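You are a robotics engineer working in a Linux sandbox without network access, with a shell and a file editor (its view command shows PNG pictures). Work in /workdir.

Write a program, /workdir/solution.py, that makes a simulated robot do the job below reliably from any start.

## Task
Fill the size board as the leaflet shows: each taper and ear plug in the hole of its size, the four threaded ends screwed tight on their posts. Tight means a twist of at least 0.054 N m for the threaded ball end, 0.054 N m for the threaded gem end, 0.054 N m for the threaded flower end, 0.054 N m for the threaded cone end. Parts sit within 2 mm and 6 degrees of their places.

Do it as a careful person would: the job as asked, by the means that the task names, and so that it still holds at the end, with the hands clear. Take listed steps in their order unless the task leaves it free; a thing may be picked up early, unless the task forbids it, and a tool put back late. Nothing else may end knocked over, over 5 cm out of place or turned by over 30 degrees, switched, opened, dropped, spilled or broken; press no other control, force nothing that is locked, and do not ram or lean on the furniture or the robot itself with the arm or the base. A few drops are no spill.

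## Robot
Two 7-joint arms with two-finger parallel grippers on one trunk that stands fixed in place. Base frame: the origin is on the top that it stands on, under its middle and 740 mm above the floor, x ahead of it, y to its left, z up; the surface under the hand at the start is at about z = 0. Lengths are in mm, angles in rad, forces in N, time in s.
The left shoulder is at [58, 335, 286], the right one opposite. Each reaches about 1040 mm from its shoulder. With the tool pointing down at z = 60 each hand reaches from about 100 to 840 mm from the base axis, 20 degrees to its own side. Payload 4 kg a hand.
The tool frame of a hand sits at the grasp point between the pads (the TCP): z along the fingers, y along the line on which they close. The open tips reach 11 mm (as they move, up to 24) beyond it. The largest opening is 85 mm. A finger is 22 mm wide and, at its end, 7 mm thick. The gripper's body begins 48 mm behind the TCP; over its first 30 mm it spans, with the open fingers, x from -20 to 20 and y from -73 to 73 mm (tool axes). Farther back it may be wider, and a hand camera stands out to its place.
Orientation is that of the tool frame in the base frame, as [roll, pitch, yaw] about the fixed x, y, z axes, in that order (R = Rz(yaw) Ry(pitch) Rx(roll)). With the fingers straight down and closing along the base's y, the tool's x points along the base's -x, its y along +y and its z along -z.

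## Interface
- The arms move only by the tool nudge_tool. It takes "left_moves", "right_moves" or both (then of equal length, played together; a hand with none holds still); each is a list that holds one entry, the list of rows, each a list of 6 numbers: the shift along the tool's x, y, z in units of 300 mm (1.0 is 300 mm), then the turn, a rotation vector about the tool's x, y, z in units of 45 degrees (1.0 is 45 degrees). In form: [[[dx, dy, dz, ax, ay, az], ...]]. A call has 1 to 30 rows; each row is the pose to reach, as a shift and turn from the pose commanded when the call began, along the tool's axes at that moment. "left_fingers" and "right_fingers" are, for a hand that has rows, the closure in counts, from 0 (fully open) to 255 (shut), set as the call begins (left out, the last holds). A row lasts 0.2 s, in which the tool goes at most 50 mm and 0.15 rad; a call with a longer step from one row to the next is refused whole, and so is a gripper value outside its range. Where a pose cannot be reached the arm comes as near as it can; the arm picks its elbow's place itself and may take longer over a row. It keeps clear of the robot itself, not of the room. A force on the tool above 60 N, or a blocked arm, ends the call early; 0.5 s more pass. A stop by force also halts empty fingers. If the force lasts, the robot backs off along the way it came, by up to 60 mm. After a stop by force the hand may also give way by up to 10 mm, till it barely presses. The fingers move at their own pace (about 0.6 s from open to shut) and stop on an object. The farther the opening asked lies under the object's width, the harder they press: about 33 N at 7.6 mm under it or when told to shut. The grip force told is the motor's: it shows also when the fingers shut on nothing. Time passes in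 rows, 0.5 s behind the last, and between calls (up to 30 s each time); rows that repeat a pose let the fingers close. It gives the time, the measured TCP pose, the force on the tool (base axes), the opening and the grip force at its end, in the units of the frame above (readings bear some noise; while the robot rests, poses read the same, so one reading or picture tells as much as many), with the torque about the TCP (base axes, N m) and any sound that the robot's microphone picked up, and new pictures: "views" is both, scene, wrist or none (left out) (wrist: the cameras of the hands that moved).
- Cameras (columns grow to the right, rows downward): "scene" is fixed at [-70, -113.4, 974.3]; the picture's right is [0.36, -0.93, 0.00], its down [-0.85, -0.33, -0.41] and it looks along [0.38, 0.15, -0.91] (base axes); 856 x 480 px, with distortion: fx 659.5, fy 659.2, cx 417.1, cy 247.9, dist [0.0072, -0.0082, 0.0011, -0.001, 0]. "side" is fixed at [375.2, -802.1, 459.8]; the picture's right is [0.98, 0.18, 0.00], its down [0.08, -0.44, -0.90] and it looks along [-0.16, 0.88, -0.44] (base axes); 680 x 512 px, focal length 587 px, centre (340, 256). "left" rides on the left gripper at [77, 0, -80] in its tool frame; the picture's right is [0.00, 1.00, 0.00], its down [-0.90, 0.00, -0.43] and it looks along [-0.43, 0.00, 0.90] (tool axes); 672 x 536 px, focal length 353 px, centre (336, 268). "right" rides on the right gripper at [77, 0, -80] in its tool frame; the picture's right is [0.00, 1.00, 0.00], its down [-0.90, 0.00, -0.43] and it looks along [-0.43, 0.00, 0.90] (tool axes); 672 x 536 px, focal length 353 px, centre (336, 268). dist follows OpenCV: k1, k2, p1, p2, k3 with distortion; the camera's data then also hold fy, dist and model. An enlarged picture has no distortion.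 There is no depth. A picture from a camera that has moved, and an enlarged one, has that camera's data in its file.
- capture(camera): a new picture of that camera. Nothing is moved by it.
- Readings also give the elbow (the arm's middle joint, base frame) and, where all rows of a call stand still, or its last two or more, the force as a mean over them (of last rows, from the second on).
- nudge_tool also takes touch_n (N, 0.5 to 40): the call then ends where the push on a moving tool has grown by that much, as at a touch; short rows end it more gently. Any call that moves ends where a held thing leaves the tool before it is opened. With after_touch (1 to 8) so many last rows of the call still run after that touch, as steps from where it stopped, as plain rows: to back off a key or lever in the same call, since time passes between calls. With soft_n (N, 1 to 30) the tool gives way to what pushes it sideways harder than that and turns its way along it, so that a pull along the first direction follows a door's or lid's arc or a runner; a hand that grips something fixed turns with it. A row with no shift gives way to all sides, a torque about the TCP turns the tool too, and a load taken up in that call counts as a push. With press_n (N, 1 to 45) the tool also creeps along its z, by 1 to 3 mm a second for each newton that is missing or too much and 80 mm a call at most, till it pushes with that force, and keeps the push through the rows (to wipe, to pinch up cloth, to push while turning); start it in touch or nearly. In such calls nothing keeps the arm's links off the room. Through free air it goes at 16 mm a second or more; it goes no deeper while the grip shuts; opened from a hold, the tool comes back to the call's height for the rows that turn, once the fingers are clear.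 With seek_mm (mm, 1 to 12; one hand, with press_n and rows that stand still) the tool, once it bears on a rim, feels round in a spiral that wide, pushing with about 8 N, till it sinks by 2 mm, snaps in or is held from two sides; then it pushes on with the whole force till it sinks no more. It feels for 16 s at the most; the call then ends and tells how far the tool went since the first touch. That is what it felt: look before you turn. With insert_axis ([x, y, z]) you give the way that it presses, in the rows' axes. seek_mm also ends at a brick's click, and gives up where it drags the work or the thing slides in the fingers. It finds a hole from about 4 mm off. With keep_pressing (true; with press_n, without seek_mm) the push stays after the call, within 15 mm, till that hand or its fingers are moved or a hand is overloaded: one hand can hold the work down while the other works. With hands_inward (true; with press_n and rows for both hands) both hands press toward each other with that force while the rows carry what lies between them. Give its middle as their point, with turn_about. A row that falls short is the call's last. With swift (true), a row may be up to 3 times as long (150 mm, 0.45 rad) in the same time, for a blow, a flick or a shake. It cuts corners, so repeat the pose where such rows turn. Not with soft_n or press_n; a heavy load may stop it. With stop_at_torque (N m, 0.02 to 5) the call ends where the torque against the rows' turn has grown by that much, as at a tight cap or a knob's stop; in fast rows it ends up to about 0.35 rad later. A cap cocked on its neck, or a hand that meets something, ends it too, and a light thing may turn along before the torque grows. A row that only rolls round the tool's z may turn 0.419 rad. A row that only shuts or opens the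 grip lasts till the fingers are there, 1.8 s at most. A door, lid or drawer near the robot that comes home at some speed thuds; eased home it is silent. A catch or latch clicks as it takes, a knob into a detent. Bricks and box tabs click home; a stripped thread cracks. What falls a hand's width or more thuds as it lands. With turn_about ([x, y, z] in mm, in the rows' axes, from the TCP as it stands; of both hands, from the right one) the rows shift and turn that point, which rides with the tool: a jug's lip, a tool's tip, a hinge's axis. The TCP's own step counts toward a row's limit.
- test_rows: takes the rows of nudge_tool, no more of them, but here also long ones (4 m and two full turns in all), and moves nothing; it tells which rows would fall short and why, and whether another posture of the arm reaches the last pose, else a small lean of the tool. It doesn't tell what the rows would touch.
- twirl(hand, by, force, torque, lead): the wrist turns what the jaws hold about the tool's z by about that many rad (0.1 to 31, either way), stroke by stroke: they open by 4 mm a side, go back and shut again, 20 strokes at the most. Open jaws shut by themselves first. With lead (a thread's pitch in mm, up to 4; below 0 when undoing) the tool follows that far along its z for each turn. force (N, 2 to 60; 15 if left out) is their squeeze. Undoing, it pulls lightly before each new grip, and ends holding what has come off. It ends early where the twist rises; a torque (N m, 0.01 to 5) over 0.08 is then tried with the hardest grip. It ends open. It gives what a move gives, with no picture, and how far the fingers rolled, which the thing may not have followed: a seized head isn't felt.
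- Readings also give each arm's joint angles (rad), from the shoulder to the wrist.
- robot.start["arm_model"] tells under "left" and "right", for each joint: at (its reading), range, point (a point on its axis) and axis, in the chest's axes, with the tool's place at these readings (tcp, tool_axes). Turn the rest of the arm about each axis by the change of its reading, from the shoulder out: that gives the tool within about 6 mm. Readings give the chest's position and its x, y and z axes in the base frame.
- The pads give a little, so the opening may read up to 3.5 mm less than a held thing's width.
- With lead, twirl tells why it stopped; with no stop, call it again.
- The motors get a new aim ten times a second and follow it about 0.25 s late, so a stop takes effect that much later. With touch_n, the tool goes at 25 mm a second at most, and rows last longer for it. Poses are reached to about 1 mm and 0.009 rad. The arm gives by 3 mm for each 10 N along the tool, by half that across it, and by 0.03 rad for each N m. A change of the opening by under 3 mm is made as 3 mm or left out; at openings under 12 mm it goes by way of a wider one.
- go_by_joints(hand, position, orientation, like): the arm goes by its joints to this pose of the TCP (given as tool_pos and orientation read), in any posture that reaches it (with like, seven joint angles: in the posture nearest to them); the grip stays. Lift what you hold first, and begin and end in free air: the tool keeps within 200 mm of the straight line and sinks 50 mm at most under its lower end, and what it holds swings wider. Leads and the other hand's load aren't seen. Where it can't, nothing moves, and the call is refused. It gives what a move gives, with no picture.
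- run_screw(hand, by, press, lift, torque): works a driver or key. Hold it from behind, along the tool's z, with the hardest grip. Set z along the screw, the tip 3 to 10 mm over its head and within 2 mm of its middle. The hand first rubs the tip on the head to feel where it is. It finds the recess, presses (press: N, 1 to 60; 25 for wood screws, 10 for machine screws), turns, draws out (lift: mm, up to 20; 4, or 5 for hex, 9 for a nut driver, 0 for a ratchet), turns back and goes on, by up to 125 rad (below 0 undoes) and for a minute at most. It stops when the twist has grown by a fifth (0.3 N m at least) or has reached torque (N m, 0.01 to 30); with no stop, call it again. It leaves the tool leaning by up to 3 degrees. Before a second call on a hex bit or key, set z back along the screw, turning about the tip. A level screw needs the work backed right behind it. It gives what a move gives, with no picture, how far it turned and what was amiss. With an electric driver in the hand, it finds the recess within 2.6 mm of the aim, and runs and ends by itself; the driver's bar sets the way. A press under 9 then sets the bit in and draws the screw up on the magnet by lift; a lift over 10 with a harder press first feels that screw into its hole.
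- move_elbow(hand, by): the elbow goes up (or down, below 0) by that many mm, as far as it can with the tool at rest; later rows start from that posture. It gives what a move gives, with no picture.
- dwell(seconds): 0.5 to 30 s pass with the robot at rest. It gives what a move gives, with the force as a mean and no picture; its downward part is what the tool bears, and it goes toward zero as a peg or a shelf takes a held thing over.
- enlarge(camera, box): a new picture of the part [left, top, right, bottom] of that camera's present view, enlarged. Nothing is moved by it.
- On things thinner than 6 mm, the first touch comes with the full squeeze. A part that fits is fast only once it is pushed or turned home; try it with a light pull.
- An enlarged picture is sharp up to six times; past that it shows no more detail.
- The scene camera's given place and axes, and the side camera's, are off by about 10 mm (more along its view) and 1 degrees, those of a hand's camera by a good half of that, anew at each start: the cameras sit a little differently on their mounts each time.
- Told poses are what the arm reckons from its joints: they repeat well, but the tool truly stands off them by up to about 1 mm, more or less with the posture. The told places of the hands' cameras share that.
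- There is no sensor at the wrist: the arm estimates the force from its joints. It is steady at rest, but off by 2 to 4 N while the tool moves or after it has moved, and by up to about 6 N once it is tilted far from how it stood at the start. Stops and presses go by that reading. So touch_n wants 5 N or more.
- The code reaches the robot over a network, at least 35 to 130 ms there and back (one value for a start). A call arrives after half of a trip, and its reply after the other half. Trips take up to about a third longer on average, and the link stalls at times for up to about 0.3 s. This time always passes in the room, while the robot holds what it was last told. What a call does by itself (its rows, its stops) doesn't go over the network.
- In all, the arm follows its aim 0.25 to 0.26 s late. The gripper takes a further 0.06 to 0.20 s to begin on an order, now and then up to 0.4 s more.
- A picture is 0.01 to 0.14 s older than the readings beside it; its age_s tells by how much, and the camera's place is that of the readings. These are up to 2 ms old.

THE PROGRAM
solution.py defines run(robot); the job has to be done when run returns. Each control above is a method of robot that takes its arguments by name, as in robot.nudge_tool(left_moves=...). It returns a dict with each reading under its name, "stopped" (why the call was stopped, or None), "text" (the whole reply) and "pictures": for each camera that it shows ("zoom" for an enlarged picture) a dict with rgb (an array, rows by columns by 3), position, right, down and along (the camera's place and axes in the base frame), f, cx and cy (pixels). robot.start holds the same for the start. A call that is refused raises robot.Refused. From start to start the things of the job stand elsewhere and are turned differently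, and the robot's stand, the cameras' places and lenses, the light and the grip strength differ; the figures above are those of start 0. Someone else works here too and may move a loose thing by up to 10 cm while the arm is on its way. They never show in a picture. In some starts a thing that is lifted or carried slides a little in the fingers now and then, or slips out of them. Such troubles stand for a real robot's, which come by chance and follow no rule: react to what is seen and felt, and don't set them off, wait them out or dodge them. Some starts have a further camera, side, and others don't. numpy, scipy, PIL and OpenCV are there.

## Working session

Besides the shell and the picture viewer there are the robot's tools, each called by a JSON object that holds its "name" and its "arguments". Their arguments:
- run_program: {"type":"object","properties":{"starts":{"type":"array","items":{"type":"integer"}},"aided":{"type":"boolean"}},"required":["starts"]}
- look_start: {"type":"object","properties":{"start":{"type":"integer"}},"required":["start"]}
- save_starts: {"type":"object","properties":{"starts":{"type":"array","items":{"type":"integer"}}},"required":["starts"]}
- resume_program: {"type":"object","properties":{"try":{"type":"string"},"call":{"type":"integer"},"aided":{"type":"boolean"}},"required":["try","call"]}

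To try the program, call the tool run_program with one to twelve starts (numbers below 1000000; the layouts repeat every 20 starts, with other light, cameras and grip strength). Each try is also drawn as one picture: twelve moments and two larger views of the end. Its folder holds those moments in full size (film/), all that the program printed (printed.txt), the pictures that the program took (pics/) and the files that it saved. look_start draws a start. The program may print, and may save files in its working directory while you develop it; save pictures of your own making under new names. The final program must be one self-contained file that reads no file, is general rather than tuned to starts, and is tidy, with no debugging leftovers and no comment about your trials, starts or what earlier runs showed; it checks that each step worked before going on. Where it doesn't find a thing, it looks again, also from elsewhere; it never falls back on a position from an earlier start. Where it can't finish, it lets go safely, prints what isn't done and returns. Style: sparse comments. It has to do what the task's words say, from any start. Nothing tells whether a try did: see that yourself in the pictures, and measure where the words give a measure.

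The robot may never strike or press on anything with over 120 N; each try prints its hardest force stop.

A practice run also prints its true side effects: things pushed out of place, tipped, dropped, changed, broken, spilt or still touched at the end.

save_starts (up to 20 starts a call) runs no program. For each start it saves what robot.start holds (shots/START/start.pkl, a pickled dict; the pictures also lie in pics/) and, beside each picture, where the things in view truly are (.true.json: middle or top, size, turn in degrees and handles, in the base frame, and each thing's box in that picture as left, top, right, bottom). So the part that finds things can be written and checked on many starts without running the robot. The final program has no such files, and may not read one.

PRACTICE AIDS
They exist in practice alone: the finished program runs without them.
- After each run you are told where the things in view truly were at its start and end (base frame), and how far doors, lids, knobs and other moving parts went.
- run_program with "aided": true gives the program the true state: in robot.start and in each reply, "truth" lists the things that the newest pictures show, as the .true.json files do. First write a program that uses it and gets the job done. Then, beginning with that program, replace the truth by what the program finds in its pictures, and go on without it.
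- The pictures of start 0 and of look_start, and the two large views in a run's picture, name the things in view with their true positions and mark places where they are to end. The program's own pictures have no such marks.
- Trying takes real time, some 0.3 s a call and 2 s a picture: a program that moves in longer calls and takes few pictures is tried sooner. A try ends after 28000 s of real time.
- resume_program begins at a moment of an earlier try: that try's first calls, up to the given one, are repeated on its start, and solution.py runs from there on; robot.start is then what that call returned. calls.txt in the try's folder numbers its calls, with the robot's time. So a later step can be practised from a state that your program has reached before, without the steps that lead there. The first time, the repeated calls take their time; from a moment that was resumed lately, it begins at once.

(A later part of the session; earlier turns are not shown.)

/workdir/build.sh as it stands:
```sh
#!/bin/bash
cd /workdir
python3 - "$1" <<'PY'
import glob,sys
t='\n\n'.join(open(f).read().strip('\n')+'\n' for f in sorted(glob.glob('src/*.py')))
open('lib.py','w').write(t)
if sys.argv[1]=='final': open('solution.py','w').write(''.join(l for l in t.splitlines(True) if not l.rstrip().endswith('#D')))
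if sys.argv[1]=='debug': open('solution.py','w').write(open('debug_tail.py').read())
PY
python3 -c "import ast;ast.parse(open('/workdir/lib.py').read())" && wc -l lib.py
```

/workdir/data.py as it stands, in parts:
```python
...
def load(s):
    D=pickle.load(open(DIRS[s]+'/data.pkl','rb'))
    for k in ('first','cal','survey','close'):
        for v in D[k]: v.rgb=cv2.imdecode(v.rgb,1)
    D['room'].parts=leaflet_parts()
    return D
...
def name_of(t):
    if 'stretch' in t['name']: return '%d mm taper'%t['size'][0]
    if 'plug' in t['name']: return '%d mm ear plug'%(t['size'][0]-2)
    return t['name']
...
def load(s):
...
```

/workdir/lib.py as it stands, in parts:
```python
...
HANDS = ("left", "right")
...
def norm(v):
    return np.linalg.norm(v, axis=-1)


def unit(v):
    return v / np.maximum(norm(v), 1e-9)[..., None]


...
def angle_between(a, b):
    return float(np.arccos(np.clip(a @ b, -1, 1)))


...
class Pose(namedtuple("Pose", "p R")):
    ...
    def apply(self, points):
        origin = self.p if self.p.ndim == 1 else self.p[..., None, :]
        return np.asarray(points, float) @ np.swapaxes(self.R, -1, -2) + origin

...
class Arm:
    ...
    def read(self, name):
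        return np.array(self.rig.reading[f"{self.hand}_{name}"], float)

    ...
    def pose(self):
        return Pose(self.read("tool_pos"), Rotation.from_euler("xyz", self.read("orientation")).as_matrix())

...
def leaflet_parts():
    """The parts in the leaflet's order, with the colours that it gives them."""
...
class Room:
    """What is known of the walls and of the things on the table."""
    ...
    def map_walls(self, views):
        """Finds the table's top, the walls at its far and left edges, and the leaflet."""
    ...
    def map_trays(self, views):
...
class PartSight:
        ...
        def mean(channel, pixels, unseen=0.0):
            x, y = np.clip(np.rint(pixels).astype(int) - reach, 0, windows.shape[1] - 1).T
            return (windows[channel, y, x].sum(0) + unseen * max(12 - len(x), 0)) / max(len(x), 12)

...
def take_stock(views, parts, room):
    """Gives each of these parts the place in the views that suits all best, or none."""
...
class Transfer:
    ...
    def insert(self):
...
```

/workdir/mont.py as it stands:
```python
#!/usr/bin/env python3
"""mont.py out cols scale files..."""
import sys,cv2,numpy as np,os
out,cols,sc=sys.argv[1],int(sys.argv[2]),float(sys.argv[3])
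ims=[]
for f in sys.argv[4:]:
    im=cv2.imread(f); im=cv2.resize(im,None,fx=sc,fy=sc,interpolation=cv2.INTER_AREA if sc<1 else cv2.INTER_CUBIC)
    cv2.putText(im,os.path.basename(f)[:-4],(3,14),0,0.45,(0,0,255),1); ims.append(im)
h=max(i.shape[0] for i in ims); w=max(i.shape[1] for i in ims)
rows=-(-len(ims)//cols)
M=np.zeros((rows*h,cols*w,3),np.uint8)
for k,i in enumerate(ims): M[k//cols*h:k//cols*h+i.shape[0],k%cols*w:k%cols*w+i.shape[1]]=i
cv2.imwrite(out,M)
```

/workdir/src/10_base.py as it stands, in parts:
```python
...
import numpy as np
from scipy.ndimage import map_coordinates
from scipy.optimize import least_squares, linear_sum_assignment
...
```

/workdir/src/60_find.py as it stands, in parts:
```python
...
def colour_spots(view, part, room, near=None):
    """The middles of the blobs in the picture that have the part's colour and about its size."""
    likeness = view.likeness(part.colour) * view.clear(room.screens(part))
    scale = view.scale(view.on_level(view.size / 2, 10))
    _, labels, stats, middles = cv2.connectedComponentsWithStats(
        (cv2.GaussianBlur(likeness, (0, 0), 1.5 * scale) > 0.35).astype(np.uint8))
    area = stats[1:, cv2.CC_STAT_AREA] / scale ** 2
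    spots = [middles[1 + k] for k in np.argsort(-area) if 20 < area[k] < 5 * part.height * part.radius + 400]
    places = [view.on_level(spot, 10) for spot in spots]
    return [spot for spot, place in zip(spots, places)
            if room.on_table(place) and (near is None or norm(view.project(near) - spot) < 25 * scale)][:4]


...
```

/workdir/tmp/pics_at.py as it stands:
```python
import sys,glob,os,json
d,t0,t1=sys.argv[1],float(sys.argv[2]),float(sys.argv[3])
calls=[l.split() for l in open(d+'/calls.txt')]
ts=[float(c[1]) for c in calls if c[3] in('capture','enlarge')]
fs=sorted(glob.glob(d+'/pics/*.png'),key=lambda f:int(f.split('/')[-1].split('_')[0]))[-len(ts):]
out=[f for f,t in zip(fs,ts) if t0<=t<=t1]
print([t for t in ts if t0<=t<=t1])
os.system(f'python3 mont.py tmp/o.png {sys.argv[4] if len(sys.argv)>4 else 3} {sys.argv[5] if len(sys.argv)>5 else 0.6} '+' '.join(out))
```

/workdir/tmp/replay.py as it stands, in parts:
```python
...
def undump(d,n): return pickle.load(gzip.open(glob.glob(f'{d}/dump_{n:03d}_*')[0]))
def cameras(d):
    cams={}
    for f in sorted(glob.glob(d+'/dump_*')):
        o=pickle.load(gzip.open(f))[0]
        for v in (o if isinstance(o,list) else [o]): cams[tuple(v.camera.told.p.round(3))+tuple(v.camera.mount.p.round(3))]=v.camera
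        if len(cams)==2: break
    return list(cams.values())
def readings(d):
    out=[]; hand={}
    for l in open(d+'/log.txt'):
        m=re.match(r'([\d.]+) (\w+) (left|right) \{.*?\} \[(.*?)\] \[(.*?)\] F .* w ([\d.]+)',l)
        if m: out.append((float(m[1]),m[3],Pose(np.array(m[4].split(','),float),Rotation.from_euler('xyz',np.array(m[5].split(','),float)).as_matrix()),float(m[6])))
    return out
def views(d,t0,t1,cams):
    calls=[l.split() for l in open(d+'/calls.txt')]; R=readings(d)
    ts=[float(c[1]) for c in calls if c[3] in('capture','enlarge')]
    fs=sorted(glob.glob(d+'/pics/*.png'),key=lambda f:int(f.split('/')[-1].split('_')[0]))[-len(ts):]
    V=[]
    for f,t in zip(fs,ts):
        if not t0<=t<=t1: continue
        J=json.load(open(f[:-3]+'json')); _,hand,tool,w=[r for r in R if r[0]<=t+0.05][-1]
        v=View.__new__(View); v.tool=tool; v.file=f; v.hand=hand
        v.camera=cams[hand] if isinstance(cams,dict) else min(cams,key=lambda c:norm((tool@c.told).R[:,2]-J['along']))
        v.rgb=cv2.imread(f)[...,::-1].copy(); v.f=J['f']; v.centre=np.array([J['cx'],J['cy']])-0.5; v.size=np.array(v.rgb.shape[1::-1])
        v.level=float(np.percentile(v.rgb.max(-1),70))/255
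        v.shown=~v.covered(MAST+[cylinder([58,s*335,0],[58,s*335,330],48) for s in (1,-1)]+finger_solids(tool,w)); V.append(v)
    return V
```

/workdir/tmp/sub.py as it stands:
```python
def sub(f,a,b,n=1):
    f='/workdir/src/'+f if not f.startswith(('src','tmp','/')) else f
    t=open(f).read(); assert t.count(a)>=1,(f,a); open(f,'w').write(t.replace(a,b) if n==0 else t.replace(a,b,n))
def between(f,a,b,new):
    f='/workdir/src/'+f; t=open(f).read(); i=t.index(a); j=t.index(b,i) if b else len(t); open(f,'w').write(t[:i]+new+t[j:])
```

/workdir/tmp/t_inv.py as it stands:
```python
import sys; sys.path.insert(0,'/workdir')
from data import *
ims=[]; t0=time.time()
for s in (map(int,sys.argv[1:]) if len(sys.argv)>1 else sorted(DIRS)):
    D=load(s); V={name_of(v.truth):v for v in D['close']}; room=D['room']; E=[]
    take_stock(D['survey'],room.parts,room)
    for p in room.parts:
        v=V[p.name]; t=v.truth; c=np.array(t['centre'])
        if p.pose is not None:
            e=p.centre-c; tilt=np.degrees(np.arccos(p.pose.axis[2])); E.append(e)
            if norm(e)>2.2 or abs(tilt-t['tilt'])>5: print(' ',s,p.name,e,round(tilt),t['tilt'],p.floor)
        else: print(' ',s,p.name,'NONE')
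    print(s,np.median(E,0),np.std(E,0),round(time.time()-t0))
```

View /workdir/tmp/m.png

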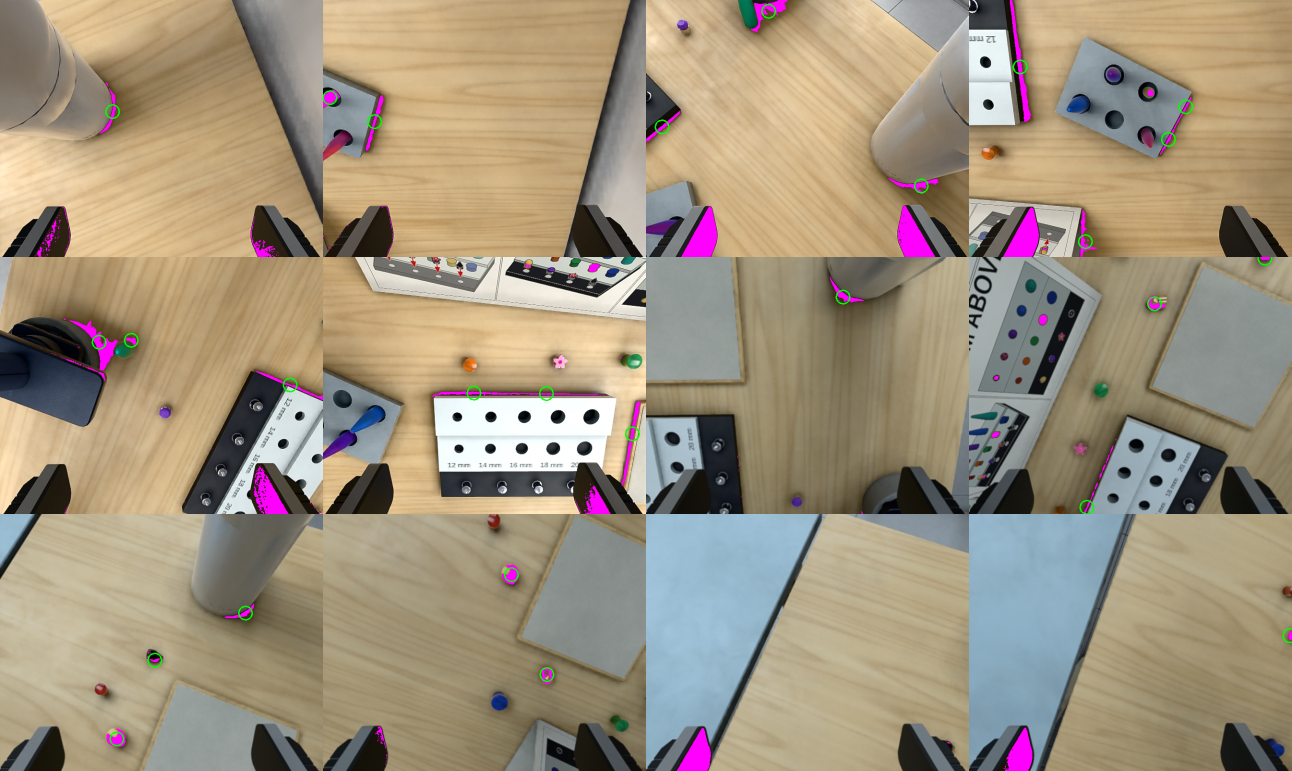

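```bash
cd /workdir; python3 - <<'E'
import sys,pickle,json,glob
T=json.load(open(glob.glob('/workdir/shots/3/pics/*scene*.true.json')[0])); print(type(T), T[:2] if isinstance(T,list) else list(T)[:5])
E
cat > tmp/t_survey.py <<'E'
import sys; sys.path.insert(0,'/workdir/tmp')
from replay import *
def truth(s):
    T={}
    for f in glob.glob(f'/workdir/shots/{s%20}/pics/*.true.json'):
        J=json.load(open(f))
        for t in (J if isinstance(J,list) else J['things']):
            if any(k in t['name'] for k in ('stretch','plug','threaded')): T[name_of(t)]=np.array(t.get('middle',t.get('centre')))
    return T
def setup(d):
    t1=float([l for l in open(d+'/trace.txt') if l.startswith('PART')][0].split()[-1])
    C=cameras(d); assert len(C)==2
    R=readings(d); board=undump(d,[int(f.split('dump_')[1][:3]) for f in sorted(glob.glob(d+'/dump_*seat*'))][0])[2]
    V=views(d,0,t1,C)
    for hand in HANDS:  # the camera that fits this hand's pictures best
        W=[v for v in V if v.hand==hand]
        err=lambda c: np.mean([norm((v.tool@c.told).p-json.load(open(v.file[:-3]+'json'))['position'])+300*norm((v.tool@c.told).R[:,2]-json.load(open(v.file[:-3]+'json'))['along']) for v in W])
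        c=min(C,key=err)
        for v in W: v.camera=c
    room=Room.__new__(Room); room.parts=leaflet_parts(); room.ground=0; room.board=board; room.rack=room.pad=None
    S=[v for v in V if 'zoom' in v.file]; room.map_walls(V[:2]+S); room.map_trays(S)
    return S,room
if __name__=='__main__':
  t0=time.time()
  for d in sorted(sum([glob.glob(f'/workdir/runs/{a}') for a in sys.argv[1:]],[])):
    s=int(d.split('start')[1])
    try: S,room=setup(d)
    except AssertionError: print(s,'one camera'); continue
    T=truth(s); out=[]; low=1; rival=(0,'')
    fp=lib.find_part; got={}
    def spy(v,p,r): got[p.name]=fp(v,p,r); return got[p.name]
    lib.find_part=spy; take_stock(S,room.parts,room); lib.find_part=fp
    for p in room.parts:
        if p.name not in T: continue
        if p.pose is None: out.append((p.name,None))
        elif norm(p.centre-T[p.name])>4.5: out.append((p.name,(p.centre-T[p.name]).round().tolist()))
        good=max([g.score for g in got[p.name] if norm(g.pose.apply(p.middle)-T[p.name])<6],default=0)
        if good<0.55: out.append((p.name,round(float(good),2)))
        for g in got[p.name]:
            if g.score>0.36 and min(norm(g.pose.apply(p.middle)[:2]-c[:2]) for c in T.values())>25: out.append(('ghost',p.name,round(float(g.score),2),g.pose.p.round().tolist()))
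    print(s,out,round(time.time()-t0),flush=True)
E
(python3 tmp/t_survey.py '023_*' > tmp/sv_a.txt 2>&1 &  python3 tmp/t_survey.py '016_*' > tmp/sv_b.txt 2>&1; wait); cat tmp/sv_a.txt tmp/sv_b.txt
```

```text
<class 'dict'> ['time_s', 'things']
142 [('16 mm taper', 0.52), ('18 mm taper', None), ('18 mm taper', 0.37), ('threaded ball end', 0.48), ('ghost', 'threaded ball end', 0.37, [595.0, -32.0, 7.0]), ('threaded gem end', [402.0, 65.0, -0.0]), ('threaded gem end', 0.48), ('ghost', 'threaded gem end', 0.57, [603.0, 9.0, 7.0]), ('ghost', 'threaded gem end', 0.4, [516.0, -107.0, 7.0]), ('threaded flower end', [439.0, 161.0, 0.0]), ('ghost', 'threaded flower end', 0.65, [591.0, 67.0, 0.0]), ('ghost', 'threaded cone end', 0.49, [586.0, 223.0, 10.0]), ('ghost', 'threaded cone end', 0.48, [579.0, 112.0, 7.0]), ('ghost', 'threaded cone end', 0.41, [579.0, 176.0, 7.0]), ('ghost', 'threaded cone end', 0.37, [470.0, -205.0, 10.0])] 42
263 [('12 mm ear plug', [-7.0, 1.0, -0.0]), ('12 mm ear plug', 0.0), ('14 mm ear plug', 0.38), ('16 mm ear plug', None), ('16 mm ear plug', -0.03), ('18 mm ear plug', None), ('18 mm ear plug', 0.0), ('20 mm ear plug', None), ('20 mm ear plug', 0.25), ('threaded ball end', [260.0, 184.0, 0.0]), ('threaded ball end', 0.0), ('ghost', 'threaded ball end', 0.62, [651.0, -96.0, 7.0]), ('threaded gem end', None), ('threaded gem end', 0.34), ('threaded flower end', [-24.0, 325.0, 23.0]), ('threaded flower end', 0.5), ('ghost', 'threaded flower end', 0.47, [541.0, 35.0, 7.0]), ('ghost', 'threaded flower end', 0.41, [581.0, 59.0, 7.0]), ('ghost', 'threaded flower end', 0.37, [539.0, -144.0, 7.0]), ('threaded cone end', None), ('threaded cone end', 0.0)] 81
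384 [('12 mm ear plug', [-4.0, 3.0, 0.0]), ('12 mm ear plug', 0.38), ('14 mm ear plug', [-0.0, -5.0, 0.0]), ('14 mm ear plug', 0.45), ('16 mm ear plug', None), ('16 mm ear plug', 0.15), ('18 mm ear plug', None), ('18 mm ear plug', 0.0), ('20 mm ear plug', [-1.0, 0.0, 10.0]), ('20 mm ear plug', 0.0), ('threaded ball end', [1.0, -4.0, 4.0]), ('threaded ball end', 0.41), ('ghost', 'threaded gem end', 0.43, [559.0, -150.0, 7.0]), ('threaded flower end', [99.0, 368.0, 2.0]), ('threaded flower end', 0.41), ('ghost', 'threaded flower end', 0.45, [516.0, 44.0, 7.0]), ('ghost', 'threaded flower end', 0.42, [558.0, -123.0, 7.0]), ('threaded cone end', [321.0, 422.0, 1.0]), ('threaded cone end', 0.0), ('ghost', 'threaded cone end', 0.41, [633.0, -61.0, 7.0])] 117
405 [('12 mm ear plug', None), ('12 mm ear plug', 0.0), ('14 mm ear plug', None), ('14 mm ear plug', 0.04), ('18 mm ear plug', None), ('18 mm ear plug', 0.0), ('threaded ball end', None), ('threaded ball end', 0.0), ('threaded gem end', [183.0, 291.0, -9.0]), ('threaded gem end', 0.0), ('ghost', 'threaded gem end', 0.45, [535.0, 47.0, 7.0]), ('threaded flower end', [260.0, 423.0, 2.0]), ('threaded flower end', 0.0), ('ghost', 'threaded flower end', 0.56, [537.0, 69.0, 7.0]), ('threaded cone end', None), ('threaded cone end', 0.23)] 155
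529 [('14 mm ear plug', None), ('14 mm ear plug', 0.0), ('16 mm ear plug', None), ('16 mm ear plug', 0.2), ('18 mm ear plug', None), ('18 mm ear plug', 0.0), ('20 mm ear plug', None), ('20 mm ear plug', 0.0), ('threaded ball end', [268.0, 267.0, -5.0]), ('threaded ball end', 0.0), ('ghost', 'threaded ball end', 0.44, [534.0, 85.0, 0.0]), ('threaded gem end', None), ('threaded gem end', 0.08), ('threaded cone end', 0.39)] 202
650 [('18 mm ear plug', 0.51), ('threaded ball end', 0.54), ('ghost', 'threaded gem end', 0.36, [513.0, -65.0, 13.0]), ('threaded flower end', [8.0, 553.0, 21.0]), ('threaded flower end', 0.0), ('ghost', 'threaded flower end', 0.5, [570.0, 191.0, 7.0]), ('ghost', 'threaded flower end', 0.43, [509.0, -103.0, 7.0])] 238
771 [('20 mm taper', 0.53), ('12 mm ear plug', None), ('12 mm ear plug', 0.25), ('14 mm ear plug', 0.42), ('16 mm ear plug', None), ('16 mm ear plug', 0.37), ('20 mm ear plug', 0.49), ('ghost', '20 mm ear plug', 0.36, [576.0, -106.0, 10.0]), ('threaded ball end', None), ('threaded ball end', 0.0), ('threaded gem end', [223.0, 368.0, -0.0]), ('threaded gem end', 0.4), ('ghost', 'threaded gem end', 0.61, [649.0, -110.0, 7.0]), ('threaded flower end', [372.0, 82.0, 2.0]), ('threaded flower end', 0.43), ('ghost', 'threaded flower end', 0.45, [511.0, -14.0, 7.0]), ('threaded cone end', [360.0, 297.0, -9.0]), ('threaded cone end', 0.33), ('ghost', 'threaded cone end', 0.43, [517.0, -114.0, 7.0])] 277
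892 [('20 mm taper', None), ('20 mm taper', 0.36), ('12 mm ear plug', None), ('12 mm ear plug', 0.0), ('14 mm ear plug', None), ('14 mm ear plug', 0.32), ('16 mm ear plug', None), ('16 mm ear plug', 0.16), ('18 mm ear plug', None), ('18 mm ear plug', 0.0), ('20 mm ear plug', None), ('20 mm ear plug', 0.17), ('threaded ball end', None), ('threaded ball end', 0.07), ('threaded gem end', [-3.0, -6.0, -0.0]), ('threaded gem end', 0.0), ('threaded flower end', [-4.0, -6.0, 2.0]), ('threaded flower end', 0.0), ('ghost', 'threaded flower end', 0.39, [569.0, -168.0, 7.0]), ('ghost', 'threaded flower end', 0.37, [541.0, -52.0, 14.0]), ('threaded cone end', None), ('threaded cone end', 0.0)] 322
10 [('12 mm ear plug', [1.0, -6.0, -4.0]), ('12 mm ear plug', 0.0), ('14 mm ear plug', None), ('14 mm ear plug', 0.0), ('16 mm ear plug', None), ('16 mm ear plug', 0.35), ('18 mm ear plug', None), ('18 mm ear plug', 0.33), ('20 mm ear plug', 0.52), ('threaded ball end', [-1.0, 4.0, 0.0]), ('threaded ball end', 0.42), ('threaded gem end', [2.0, -7.0, -0.0]), ('threaded gem end', 0.0), ('threaded flower end', [8.0, 555.0, 22.0]), ('threaded flower end', 0.0), ('ghost', 'threaded flower end', 0.45, [570.0, 192.0, 7.0]), ('threaded cone end', None), ('threaded cone end', 0.0)] 39
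11 [('12 mm taper', None), ('12 mm taper', 0.0), ('14 mm taper', None), ('14 mm taper', 0.0), ('16 mm taper', None), ('16 mm taper', 0.16), ('18 mm taper', None), ('18 mm taper', 0.0), ('20 mm taper', None), ('20 mm taper', 0.0), ('12 mm ear plug', None), ('12 mm ear plug', 0.0), ('14 mm ear plug', None), ('14 mm ear plug', -0.01), ('16 mm ear plug', None), ('16 mm ear plug', 0.25), ('18 mm ear plug', None), ('18 mm ear plug', 0.06), ('20 mm ear plug', None), ('20 mm ear plug', -0.14), ('threaded ball end', None), ('threaded ball end', 0.0), ('threaded gem end', [235.0, 355.0, -0.0]), ('threaded gem end', 0.0), ('ghost', 'threaded gem end', 0.6, [660.0, -123.0, 7.0]), ('threaded flower end', [493.0, 20.0, 2.0]), ('threaded flower end', 0.37), ('ghost', 'threaded flower end', 0.63, [633.0, -78.0, 7.0]), ('ghost', 'threaded flower end', 0.43, [514.0, -22.0, 7.0]), ('threaded cone end', None), ('threaded cone end', 0.0)] 80
12 [('threaded ball end', 0.44), ('ghost', 'threaded flower end', 0.4, [516.0, -70.0, 7.0]), ('ghost', 'threaded cone end', 0.38, [663.0, -488.0, 10.0])] 119
15 [('12 mm taper', None), ('12 mm taper', 0.0), ('14 mm taper', None), ('14 mm taper', 0.0), ('16 mm taper', None), ('16 mm taper', 0.0), ('18 mm taper', None), ('18 mm taper', 0.0), ('20 mm taper', None), ('20 mm taper', 0.0), ('12 mm ear plug', None), ('12 mm ear plug', 0.0), ('14 mm ear plug', None), ('14 mm ear plug', 0.0), ('18 mm ear plug', 0.39), ('threaded ball end', 0.47), ('threaded gem end', None), ('threaded gem end', 0.0), ('ghost', 'threaded cone end', 0.43, [-54.0, 582.0, 0.0]), ('ghost', 'threaded cone end', 0.42, [-49.0, 91.0, 0.0]), ('ghost', 'threaded cone end', 0.38, [461.0, -4.0, 10.0])] 161
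16 [('threaded ball end', 0.39), ('ghost', 'threaded cone end', 0.38, [471.0, 67.0, -0.0])] 198
9 [('14 mm ear plug', [-1.0, -2.0, -9.0]), ('14 mm ear plug', 0.0), ('16 mm ear plug', None), ('16 mm ear plug', 0.0), ('18 mm ear plug', None), ('18 mm ear plug', 0.0), ('20 mm ear plug', 0.53), ('threaded ball end', [67.0, 170.0, -18.0]), ('threaded ball end', 0.28), ('ghost', 'threaded ball end', 0.39, [333.0, -1.0, -1.0]), ('threaded gem end', [234.0, 309.0, -0.0]), ('threaded gem end', 0.07), ('ghost', 'threaded gem end', 0.39, [510.0, 2.0, 7.0]), ('ghost', 'threaded flower end', 0.54, [511.0, 20.0, 7.0]), ('threaded cone end', [367.0, 224.0, 1.0]), ('threaded cone end', 0.0), ('ghost', 'threaded cone end', 0.44, [455.0, 63.0, 7.0])] 239
```

```bash
cd /workdir; cat > tmp/t_x.py <<'E'
import sys; sys.path.insert(0,'/workdir/tmp')
from t_survey import *
S,room=setup('/workdir/runs/023_start263')
print(sh(room.leaflet),sh(room.rack),sh(room.pad),sh(room.board))
for v in S:
    J=json.load(open(v.file[:-3]+'json')); print(v.file[-12:],v.hand,(v.eye.p-J['position']).round(1),round(angle_between(v.eye.R[:,2],unit(np.array(J['along'])))/DEG,1))
E
python3 tmp/t_x.py; sed -n 68,76p runs/023_start263/calls.txt; grep -v "^ \|^cal" runs/023_start263/log.txt | sed -n 55,62p | cut -c1-120
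```

```text
([697.5, -625.0], 0.0) ([355.0, 210.0], -26.0) ([292.5, -262.5], -86.0) ([304.2, -30.4], -0.1)
058_zoom.png left [-3.7  0.   1.1] 0.1
062_zoom.png left [ 3.7  2.8 -0.1] 0.1
066_zoom.png left [-3.4 -1.  -1.2] 0.2
070_zoom.png left [ 3.3  3.1 -1.8] 0.0
074_zoom.png left [-3.6 -1.3 -1.1] 0.1
077_zoom.png left [ 3.9  2.9 -0.9] 0.0
082_zoom.png right [-4.  -1.3 -0.8] 0.1
086_zoom.png right [ 3.   3.2 -0.7] 0.1
089_zoom.png right [-3.8 -1.2  1.1] 0.1
093_zoom.png right [ 3.   2.8 -0.7] 0.1
096_zoom.png right [-3.7 -1.1 -1. ] 0.1
68 214.8 s dwell
69 214.9 s enlarge
70 224.6 s go_by_joints
71 225.7 s dwell
72 225.7 s enlarge
73 232.6 s go_by_joints
74 233.7 s dwell
75 233.7 s enlarge
76 243.3 s go_by_joints
PART 12 mm taper 244
288.6 go_by_joints right {} [309.4, -500.1, 399.4] [-3.14, -0.002, -3.14] F [-1.1, 1.3, -1.0] w 85.1 
296.1 go_by_joints left {} [377.0, 258.7, 157.7] [-3.136, 0.347, 0.394] F [-0.7, 0.2, 1.5] w 85.1 
297.2 dwell left {'seconds': 0.5} [377.1, 258.7, 157.9] [-3.136, 0.345, 0.394] F [-0.8, 0.1, 1.6] w 85.1 
300.5 go_by_joints left {} [360.6, 204.9, 157.7] [3.138, 0.349, -1.181] F [0.6, -0.1, 2.1] w 85.1 
301.6 dwell left {'seconds': 0.5} [360.6, 205.1, 157.6] [3.138, 0.349, -1.18] F [0.5, 0.0, 2.2] w 85.1 
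304.4 nudge_tool left {'left_fingers': 178} [360.6, 205.1, 157.6] [3.138, 0.349, -1.18] F [0.5, -0.1, 2.2] w 25.2 
308.2 go_by_joints left {} [347.0, 232.4, 140.0] [-3.07, 0.05, 0.183] F [-1.0, -0.1, 2.0] w 25.2 
```

```bash
cd /workdir; python3 - <<'E'
import sys; sys.path.insert(0,'tmp')
from sub import *
sub('tmp/replay.py','''[r for r in R if r[0]<=t+0.05][-1]''','''[r for r in R if r[0]<=t+0.05 and ('zoom' in f or r[1] in f[-10:])][-1]''')
E
python3 tmp/t_x.py | head -1; (python3 tmp/t_survey.py '023_*' > tmp/sv_a.txt 2>&1 &  python3 tmp/t_survey.py '016_*' > tmp/sv_b.txt 2>&1; wait); cut -c1-420 tmp/sv_a.txt tmp/sv_b.txt
```

```text
([485.0, -55.0], -5.0) ([355.0, 210.0], -26.0) ([292.5, -262.5], -86.0) ([304.2, -30.4], -0.1)
142 [('16 mm taper', 0.52), ('18 mm taper', None), ('18 mm taper', 0.37), ('threaded ball end', 0.48), ('threaded gem end', 0.48)] 35
263 [('12 mm ear plug', [-7.0, 1.0, -0.0]), ('12 mm ear plug', 0.0), ('14 mm ear plug', 0.38), ('16 mm ear plug', None), ('16 mm ear plug', -0.03), ('18 mm ear plug', None), ('18 mm ear plug', 0.0), ('20 mm ear plug', None), ('20 mm ear plug', 0.25), ('threaded ball end', None), ('threaded ball end', 0.0), ('threaded gem end', None), ('threaded gem end', 0.34), ('threaded flower end', [-24.0, 325.0, 23.0]), ('threade
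384 [('12 mm ear plug', [-4.0, 3.0, 0.0]), ('12 mm ear plug', 0.38), ('14 mm ear plug', [-0.0, -5.0, 0.0]), ('14 mm ear plug', 0.45), ('16 mm ear plug', None), ('16 mm ear plug', 0.15), ('18 mm ear plug', None), ('18 mm ear plug', 0.0), ('20 mm ear plug', [-1.0, 0.0, 10.0]), ('20 mm ear plug', 0.0), ('threaded ball end', [1.0, -4.0, 4.0]), ('threaded ball end', 0.41), ('threaded flower end', [5.0, 1.0, 2.0]), ('threa
405 [('12 mm ear plug', None), ('12 mm ear plug', 0.0), ('14 mm ear plug', None), ('14 mm ear plug', 0.04), ('18 mm ear plug', None), ('18 mm ear plug', 0.0), ('threaded ball end', None), ('threaded ball end', 0.0), ('threaded gem end', None), ('threaded gem end', 0.0), ('threaded flower end', None), ('threaded flower end', 0.0), ('threaded cone end', None), ('threaded cone end', 0.23)] 139
529 [('14 mm ear plug', None), ('14 mm ear plug', 0.0), ('16 mm ear plug', None), ('16 mm ear plug', 0.2), ('18 mm ear plug', None), ('18 mm ear plug', 0.0), ('20 mm ear plug', None), ('20 mm ear plug', 0.0), ('threaded ball end', None), ('threaded ball end', 0.0), ('threaded gem end', None), ('threaded gem end', 0.08), ('threaded cone end', 0.39)] 187
650 [('18 mm ear plug', 0.51), ('threaded ball end', 0.54), ('threaded flower end', [8.0, 553.0, 21.0]), ('threaded flower end', 0.0)] 218
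771 [('20 mm taper', 0.53), ('12 mm ear plug', None), ('12 mm ear plug', 0.25), ('14 mm ear plug', 0.42), ('16 mm ear plug', None), ('16 mm ear plug', 0.37), ('20 mm ear plug', 0.49), ('threaded ball end', None), ('threaded ball end', 0.0), ('threaded gem end', [-2.0, 4.0, -0.0]), ('threaded gem end', 0.4), ('threaded flower end', 0.43), ('threaded cone end', None), ('threaded cone end', 0.33)] 249
892 [('20 mm taper', None), ('20 mm taper', 0.36), ('12 mm ear plug', None), ('12 mm ear plug', 0.0), ('14 mm ear plug', None), ('14 mm ear plug', 0.32), ('16 mm ear plug', None), ('16 mm ear plug', 0.16), ('18 mm ear plug', None), ('18 mm ear plug', 0.0), ('20 mm ear plug', None), ('20 mm ear plug', 0.17), ('threaded ball end', None), ('threaded ball end', 0.07), ('threaded gem end', [-3.0, -6.0, -0.0]), ('threaded 
10 [('12 mm ear plug', [1.0, -6.0, -4.0]), ('12 mm ear plug', 0.0), ('14 mm ear plug', None), ('14 mm ear plug', 0.0), ('16 mm ear plug', None), ('16 mm ear plug', 0.35), ('18 mm ear plug', None), ('18 mm ear plug', 0.33), ('20 mm ear plug', 0.52), ('threaded ball end', [-1.0, 4.0, 0.0]), ('threaded ball end', 0.42), ('threaded gem end', [2.0, -7.0, -0.0]), ('threaded gem end', 0.0), ('threaded flower end', [8.0, 555
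11 [('12 mm taper', [4.0, -0.0, 12.0]), ('12 mm taper', 0.0), ('14 mm taper', [5.0, 1.0, 12.0]), ('14 mm taper', 0.0), ('16 mm taper', [3.0, -1.0, 12.0]), ('16 mm taper', 0.0), ('18 mm taper', None), ('18 mm taper', 0.0), ('20 mm taper', None), ('20 mm taper', 0.12), ('18 mm ear plug', 0.51), ('threaded ball end', 0.47), ('threaded flower end', 0.49), ('threaded cone end', [0.0, 6.0, -5.0]), ('threaded cone end', 0.0
12 [('20 mm taper', None), ('20 mm taper', 0.0), ('12 mm ear plug', None), ('12 mm ear plug', 0.0), ('14 mm ear plug', [3.0, -6.0, 0.0]), ('14 mm ear plug', 0.0), ('16 mm ear plug', None), ('16 mm ear plug', 0.0), ('18 mm ear plug', None), ('18 mm ear plug', 0.34), ('20 mm ear plug', None), ('20 mm ear plug', 0.0), ('threaded ball end', None), ('threaded ball end', 0.0), ('threaded flower end', 0.49), ('threaded cone
15 [('12 mm taper', None), ('12 mm taper', 0.0), ('14 mm taper', None), ('14 mm taper', 0.0), ('16 mm taper', None), ('16 mm taper', 0.0), ('18 mm taper', None), ('18 mm taper', 0.0), ('20 mm taper', None), ('20 mm taper', 0.0), ('12 mm ear plug', None), ('12 mm ear plug', 0.0), ('14 mm ear plug', None), ('14 mm ear plug', 0.0), ('18 mm ear plug', 0.39), ('threaded ball end', 0.47), ('threaded gem end', None), ('thre
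16 [('threaded ball end', 0.39)] 190
9 [('14 mm ear plug', [-1.0, -2.0, -9.0]), ('14 mm ear plug', 0.0), ('16 mm ear plug', None), ('16 mm ear plug', 0.0), ('18 mm ear plug', None), ('18 mm ear plug', 0.03), ('20 mm ear plug', 0.53), ('threaded ball end', [67.0, 170.0, -18.0]), ('threaded ball end', 0.0), ('ghost', 'threaded ball end', 0.39, [333.0, -1.0, -1.0]), ('threaded gem end', None), ('threaded gem end', 0.07), ('threaded cone end', None), ('thre
```

```bash
cd /workdir; python3 - <<'E'
import sys; sys.path.insert(0,'tmp')
from sub import *
between('tmp/replay.py','def cameras(d):','def readings(d):','''def cameras(d):
    cams={}; R=readings(d)
    for f in sorted(glob.glob(d+'/dump_*')):
        o=pickle.load(gzip.open(f))[0]
        for v in (o if isinstance(o,list) else [o]): cams[min(R,key=lambda r:norm(r[2].p-v.tool.p))[1]]=v.camera
        if len(cams)==2: break
    return cams
''')
between('tmp/t_survey.py','    for hand in HANDS:','    room=Room','')
E
grep -n "def readings\|room=Room" tmp/replay.py tmp/t_survey.py;  (python3 tmp/t_survey.py '023_*' > tmp/sv_a.txt 2>&1 &  python3 tmp/t_survey.py '016_*' > tmp/sv_b.txt 2>&1; wait); cut -c1-330 tmp/sv_a.txt tmp/sv_b.txt
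```

```text
tmp/replay.py:14:def readings(d):
tmp/t_survey.py:20:    room=Room.__new__(Room); room.parts=leaflet_parts(); room.ground=0; room.board=board; room.rack=room.pad=None
142 [('16 mm taper', 0.52), ('18 mm taper', None), ('18 mm taper', 0.37), ('threaded ball end', 0.48), ('threaded gem end', 0.48)] 33
263 [('12 mm ear plug', [-7.0, 1.0, -0.0]), ('12 mm ear plug', 0.0), ('14 mm ear plug', 0.38), ('16 mm ear plug', None), ('16 mm ear plug', -0.03), ('18 mm ear plug', None), ('18 mm ear plug', 0.0), ('20 mm ear plug', None), ('20 mm ear plug', 0.25), ('threaded ball end', None), ('threaded ball end', 0.0), ('threaded gem end', N
384 [('12 mm ear plug', [-4.0, 3.0, 0.0]), ('12 mm ear plug', 0.38), ('14 mm ear plug', [-0.0, -5.0, 0.0]), ('14 mm ear plug', 0.45), ('16 mm ear plug', None), ('16 mm ear plug', 0.15), ('18 mm ear plug', None), ('18 mm ear plug', 0.0), ('20 mm ear plug', [-1.0, 0.0, 10.0]), ('20 mm ear plug', 0.0), ('threaded ball end', [1.0, -
405 [('12 mm ear plug', None), ('12 mm ear plug', 0.0), ('14 mm ear plug', None), ('14 mm ear plug', 0.04), ('18 mm ear plug', None), ('18 mm ear plug', 0.0), ('threaded ball end', None), ('threaded ball end', 0.0), ('threaded gem end', None), ('threaded gem end', 0.0), ('threaded flower end', None), ('threaded flower end', 0.0)
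529 [('14 mm ear plug', None), ('14 mm ear plug', 0.0), ('16 mm ear plug', None), ('16 mm ear plug', 0.2), ('18 mm ear plug', None), ('18 mm ear plug', 0.0), ('20 mm ear plug', None), ('20 mm ear plug', 0.0), ('threaded ball end', None), ('threaded ball end', 0.0), ('threaded gem end', None), ('threaded gem end', 0.08), ('thread
650 [('18 mm ear plug', 0.51), ('threaded ball end', 0.54), ('threaded flower end', [8.0, 553.0, 21.0]), ('threaded flower end', 0.0)] 199
771 [('20 mm taper', 0.53), ('12 mm ear plug', None), ('12 mm ear plug', 0.25), ('14 mm ear plug', 0.42), ('16 mm ear plug', None), ('16 mm ear plug', 0.37), ('20 mm ear plug', 0.49), ('threaded ball end', None), ('threaded ball end', 0.0), ('threaded gem end', [-2.0, 4.0, -0.0]), ('threaded gem end', 0.4), ('threaded flower end
892 [('20 mm taper', None), ('20 mm taper', 0.36), ('12 mm ear plug', None), ('12 mm ear plug', 0.0), ('14 mm ear plug', None), ('14 mm ear plug', 0.32), ('16 mm ear plug', None), ('16 mm ear plug', 0.16), ('18 mm ear plug', None), ('18 mm ear plug', 0.0), ('20 mm ear plug', None), ('20 mm ear plug', 0.17), ('threaded ball end',
10 [('12 mm ear plug', [1.0, -6.0, -4.0]), ('12 mm ear plug', 0.0), ('14 mm ear plug', None), ('14 mm ear plug', 0.0), ('16 mm ear plug', None), ('16 mm ear plug', 0.35), ('18 mm ear plug', None), ('18 mm ear plug', 0.33), ('20 mm ear plug', 0.52), ('threaded ball end', [-1.0, 4.0, 0.0]), ('threaded ball end', 0.42), ('threaded 
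11 [('12 mm taper', [4.0, -0.0, 12.0]), ('12 mm taper', 0.0), ('14 mm taper', [5.0, 1.0, 12.0]), ('14 mm taper', 0.0), ('16 mm taper', [3.0, -1.0, 12.0]), ('16 mm taper', 0.0), ('18 mm taper', None), ('18 mm taper', 0.0), ('20 mm taper', None), ('20 mm taper', 0.12), ('18 mm ear plug', 0.51), ('threaded ball end', 0.47), ('threa
12 [('20 mm taper', None), ('20 mm taper', 0.0), ('12 mm ear plug', None), ('12 mm ear plug', 0.0), ('14 mm ear plug', [3.0, -6.0, 0.0]), ('14 mm ear plug', 0.0), ('16 mm ear plug', None), ('16 mm ear plug', 0.0), ('18 mm ear plug', None), ('18 mm ear plug', 0.34), ('20 mm ear plug', None), ('20 mm ear plug', 0.0), ('threaded ba
15 [('12 mm taper', None), ('12 mm taper', 0.0), ('14 mm taper', None), ('14 mm taper', 0.0), ('16 mm taper', None), ('16 mm taper', 0.0), ('18 mm taper', None), ('18 mm taper', 0.0), ('20 mm taper', None), ('20 mm taper', 0.0), ('12 mm ear plug', None), ('12 mm ear plug', 0.0), ('14 mm ear plug', None), ('14 mm ear plug', 0.0),
16 [('threaded ball end', 0.39)] 175
9 [('14 mm ear plug', [-1.0, -2.0, -9.0]), ('14 mm ear plug', 0.0), ('16 mm ear plug', None), ('16 mm ear plug', 0.0), ('18 mm ear plug', None), ('18 mm ear plug', 0.03), ('20 mm ear plug', 0.53), ('threaded ball end', [67.0, 170.0, -18.0]), ('threaded ball end', 0.0), ('ghost', 'threaded ball end', 0.39, [333.0, -1.0, -1.0]), (Traceback (most recent call last):
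  File "<stdin>", line 3, in <module>
  File "/workdir/tmp/sub.py", line 5, in between
    f='/workdir/src/'+f; t=open(f).read(); i=t.index(a); j=t.index(b,i) if b else len(t); open(f,'w').write(t[:i]+new+t[j:])
                           ~~~~^^^
FileNotFoundError: [Errno 2] No such file or directory: '/workdir/src/tmp/replay.py'
```

```bash
cd /workdir; cat tmp/sub.py; cat > tmp/sub.py <<'E'
import os
def path(f): return next(p for p in ('/workdir/'+f,'/workdir/src/'+f) if os.path.exists(p))
def sub(f,a,b):
    f=path(f); t=open(f).read(); assert t.count(a)==1,(t.count(a),a[:70]); open(f,'w').write(t.replace(a,b))
def between(f,a,b,new):
    f=path(f); t=open(f).read(); i=t.index(a); j=t.index(b,i) if b else len(t); open(f,'w').write(t[:i]+new+t[j:])
E
python3 - <<'E' && (python3 tmp/t_survey.py '023_start263' | cut -c1-400)
import sys; sys.path.insert(0,'tmp')
from sub import *
between('tmp/replay.py','def cameras(d):','def readings(d):','''def cameras(d):
    cams={}; R=readings(d)
    for f in sorted(glob.glob(d+'/dump_*')):
        o=pickle.load(gzip.open(f))[0]
        for v in (o if isinstance(o,list) else [o]): cams[min(R,key=lambda r:norm(r[2].p-v.tool.p))[1]]=v.camera
        if len(cams)==2: break
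    return cams
''')
between('tmp/t_survey.py','    for hand in HANDS:','    room=Room','')
E
```

```text
def sub(f,a,b,n=1):
    f='/workdir/src/'+f if not f.startswith(('src','tmp','/')) else f
    t=open(f).read(); assert t.count(a)>=1,(f,a); open(f,'w').write(t.replace(a,b) if n==0 else t.replace(a,b,n))
def between(f,a,b,new):
    f='/workdir/src/'+f; t=open(f).read(); i=t.index(a); j=t.index(b,i) if b else len(t); open(f,'w').write(t[:i]+new+t[j:])
263 [] 25
```

```bash
cd /workdir; (python3 tmp/t_survey.py '023_*' > tmp/sv_a.txt 2>&1 &  python3 tmp/t_survey.py '016_*' > tmp/sv_b.txt 2>&1; wait); cut -c1-330 tmp/sv_a.txt tmp/sv_b.txt
python3 - <<'E'
import sys; sys.path.insert(0,'tmp')
from sub import *
f='src/60_find.py'
sub(f,'''    spots = [middles[1 + k] for k in np.argsort(-area) if 20''','''    bulk = maximum(cv2.GaussianBlur(likeness, (0, 0), 3 * scale), labels, 1 + np.arange(len(area)))
    spots = [middles[1 + k] for k in np.argsort(bulk)[::-1] if 20''')
sub(f,'''about its size."""''','''about its size, bulkiest first."""''')
sub('src/10_base.py','import map_coordinates','import map_coordinates, maximum')
E
./build.sh
```

```text
142 [('threaded ball end', 0.48)] 38
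263 [] 65
384 [] 96
405 [] 128
529 [] 168
650 [] 200
771 [('20 mm taper', 0.53), ('threaded ball end', 0.52), ('threaded cone end', 0.55)] 234
892 [] 271
10 [('threaded ball end', 0.5)] 31
11 [('20 mm taper', 0.53), ('threaded ball end', 0.46), ('threaded cone end', [-1.0, 4.0, 4.0]), ('threaded cone end', 0.51)] 66
12 [] 98
15 [('12 mm taper', 0.42), ('threaded ball end', 0.47)] 132
16 [('threaded ball end', 0.39)] 167
9 [] 204
1962 lib.py
```

```bash
cd /workdir; (python3 tmp/t_survey.py '023_*' > tmp/sv_a2.txt 2>&1 &  (python3 tmp/t_survey.py '016_*' > tmp/sv_b2.txt 2>&1;  python3 tmp/t_inv.py 3 6 0 > tmp/inv_after.txt 2>&1); wait); cut -c1-330 tmp/sv_a2.txt tmp/sv_b2.txt tmp/inv_after.txt
```

```text
142 [('threaded ball end', 0.48)] 40
263 [] 69
384 [] 101
405 [] 134
529 [] 177
650 [] 212
771 [('20 mm taper', 0.53), ('threaded ball end', 0.52), ('threaded cone end', 0.55)] 249
892 [] 287
10 [('threaded ball end', [5.0, 1.0, 4.0]), ('threaded ball end', 0.0)] 34
11 [('20 mm taper', 0.53), ('threaded ball end', 0.46), ('threaded cone end', [-1.0, 4.0, 4.0]), ('threaded cone end', 0.51)] 70
12 [] 104
15 [('12 mm taper', 0.42), ('threaded ball end', 0.48)] 139
16 [('threaded ball end', 0.39)] 176
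9 [] 214
  3 14 mm taper [-1.54  1.58  0.1 ] 0 0 16
  3 16 mm taper [-0.22 -2.36 -0.27] 0 0 16
  3 threaded cone end [-0.25 -4.38 -0.3 ] 114 115 0
3 [-0.25  0.17  0.03] [0.62 1.47 0.24] 27
  6 threaded cone end [-3.63  3.46  4.87] 0 115 0
6 [0.29 0.63 0.03] [1.15 0.91 1.27] 47
  0 14 mm taper [-1.03 -0.48 -3.78] 0 0 0
0 [0.12 0.43 0.02] [0.62 0.55 1.01] 79
```

```bash
cd /workdir; cat > tmp/scores.py <<'E'
import sys,glob,re,numpy as np
S={}
for d in sorted(sum([glob.glob(f'/workdir/runs/{a}_start*') for a in sys.argv[1:]],[])):
    for l in open(d+'/trace.txt'):
        w=l.split()
        if not w: continue
        if w[0]=='PART': name=' '.join(w[1:-1])
        if w[0]=='seen': S.setdefault(name,{}).setdefault('seen',[]).append(float(w[2]))
        if w[0]=='near': S[name].setdefault('near',[]).append(float(w[1]))
        if w[0]=='held': S[name].setdefault('held',[]).append(max(float(x) for x in re.findall(r'-?[\d.]+',l)[:2]))
for n,v in S.items(): print(n.ljust(20),*(f"{k} {np.sort(a)[:3].tolist()} med {np.median(a):.2f}".ljust(36) for k,a in v.items()))
E
python3 tmp/scores.py 016 023; grep -h -B4 "ball end isn't\|ball end: it was" runs/016_*/trace.txt runs/023_*/trace.txt | cut -c1-150
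```

```text
12 mm taper          seen [0.91, 0.92, 0.92] med 0.93     near [0.87, 0.89, 0.9] med 0.91      held [0.54, 0.58, 0.58] med 0.72    
14 mm taper          seen [0.89, 0.9, 0.91] med 0.92      near [0.86, 0.87, 0.88] med 0.90     held [0.63, 0.65, 0.66] med 0.76    
16 mm taper          seen [0.63, 0.86, 0.87] med 0.89     near [0.55, 0.89, 0.89] med 0.90     held [0.6, 0.63, 0.65] med 0.74     
18 mm taper          seen [0.78, 0.81, 0.81] med 0.83     near [0.77, 0.79, 0.83] med 0.85     held [0.46, 0.52, 0.56] med 0.73    
20 mm taper          seen [0.72, 0.74, 0.75] med 0.81     near [0.61, 0.63, 0.65] med 0.69     held [0.64, 0.67, 0.67] med 0.70    
12 mm ear plug       seen [0.67, 0.67, 0.68] med 0.77     near [0.6, 0.64, 0.64] med 0.69      held [0.36, 0.46, 0.47] med 0.68    
14 mm ear plug       seen [0.65, 0.74, 0.75] med 0.83     near [0.75, 0.75, 0.75] med 0.79     held [0.25, 0.4, 0.44] med 0.69     
16 mm ear plug       seen [0.61, 0.62, 0.63] med 0.67     near [0.6, 0.62, 0.63] med 0.75      held [0.52, 0.55, 0.56] med 0.69    
18 mm ear plug       seen [0.72, 0.73, 0.74] med 0.78     near [0.0, 0.63, 0.64] med 0.71      held [0.49, 0.49, 0.56] med 0.68    
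20 mm ear plug       seen [0.71, 0.73, 0.73] med 0.74     near [0.66, 0.67, 0.68] med 0.80     held [0.62, 0.64, 0.65] med 0.75    
threaded ball end    seen [0.58, 0.61, 0.64] med 0.74     near [0.0, 0.56, 0.6] med 0.77       held [0.26, 0.41, 0.42] med 0.60    
threaded gem end     seen [0.42, 0.57, 0.76] med 0.81     near [0.0, 0.66, 0.76] med 0.86      held [0.32, 0.4, 0.59] med 0.78     
threaded flower end  seen [0.72, 0.74, 0.77] med 0.80     near [0.0, 0.0, 0.72] med 0.82       held [0.48, 0.57, 0.61] med 0.86    
threaded cone end    seen [0.46, 0.64, 0.64] med 0.76     near [0.55, 0.57, 0.65] med 0.83     held [0.31, 0.33, 0.4] med 0.63     
  seen 3 0.66 [ 399.4 -268.8    7.4] 88 0
  plan right standing angle 58 pitch 20 open 29 cost 16.3 [ 400. -462.   58.]
  near 0.0 [-4.9 15.4  0. ]
  dump 12 near
Setback with the threaded ball end: the threaded ball end isn't where it was.
PART threaded ball end 1176
  dump 13 inspect
Setback with the threaded ball end: it was elsewhere.
```

```bash
cd /workdir; for s in 28 18; do t=$(grep -m1 twirl runs/022_start$s/calls.txt | awk '{print $2}'); echo $t; python3 tmp/pics_at.py runs/022_start$s $(python3 -c "print($t-175)") $t 9 0.21; cp tmp/o.png tmp/o$s.png; done; python3 -c "
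import cv2,numpy as np
a,b=cv2.imread('/workdir/tmp/o28.png'),cv2.imread('/workdir/tmp/o18.png'); cv2.imwrite('/workdir/tmp/o.png',np.vstack([a,b]))"
```

```text
1394.2
[1225.6, 1237.8, 1258.5, 1266.6, 1276.8, 1287.2, 1291.3, 1309.7, 1318.2, 1324.7, 1324.8, 1329.8, 1330.0]
1288.6
[1114.5, 1119.8, 1128.5, 1138.7, 1154.3, 1162.6, 1173.2, 1184.3, 1192.3, 1197.6, 1206.6, 1216.0, 1216.2, 1221.3, 1221.5]
```

View /workdir/tmp/o.png

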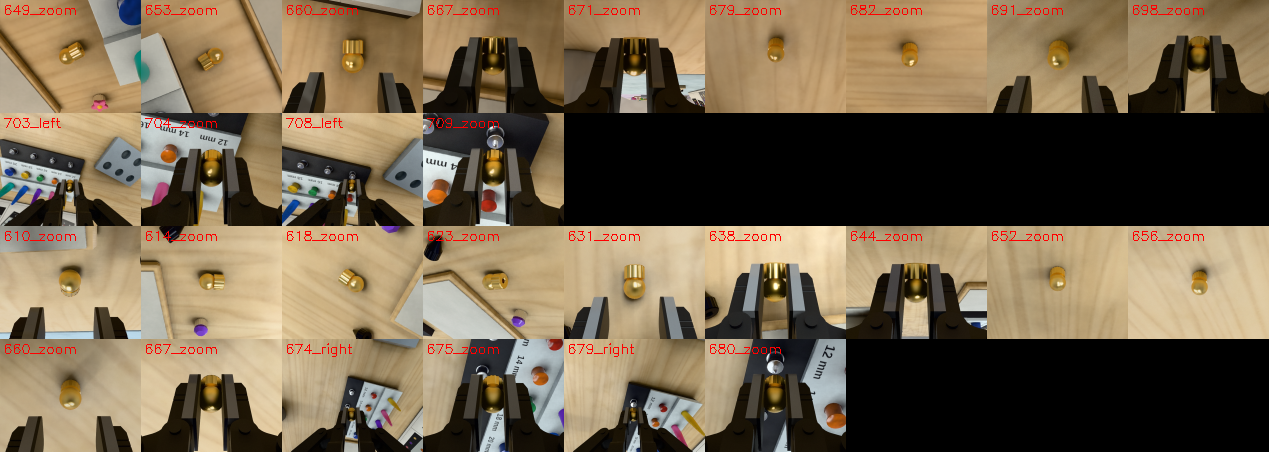

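```bash
cd /workdir; python3 tmp/pics_at.py runs/022_start28 1170 1240 6 0.32; cp tmp/o.png tmp/o28.png; python3 tmp/pics_at.py runs/022_start18 1080 1130 6 0.32;  python3 -c "
import cv2,numpy as np
a,b=cv2.imread('/workdir/tmp/o28.png'),cv2.imread('/workdir/tmp/o.png'); cv2.imwrite('/workdir/tmp/o.png',np.vstack([a,b]))"
```

```text
[1170.3, 1178.4, 1202.2, 1217.5, 1225.6, 1237.8]
[1090.7, 1099.9, 1108.4, 1114.5, 1119.8, 1128.5]
```

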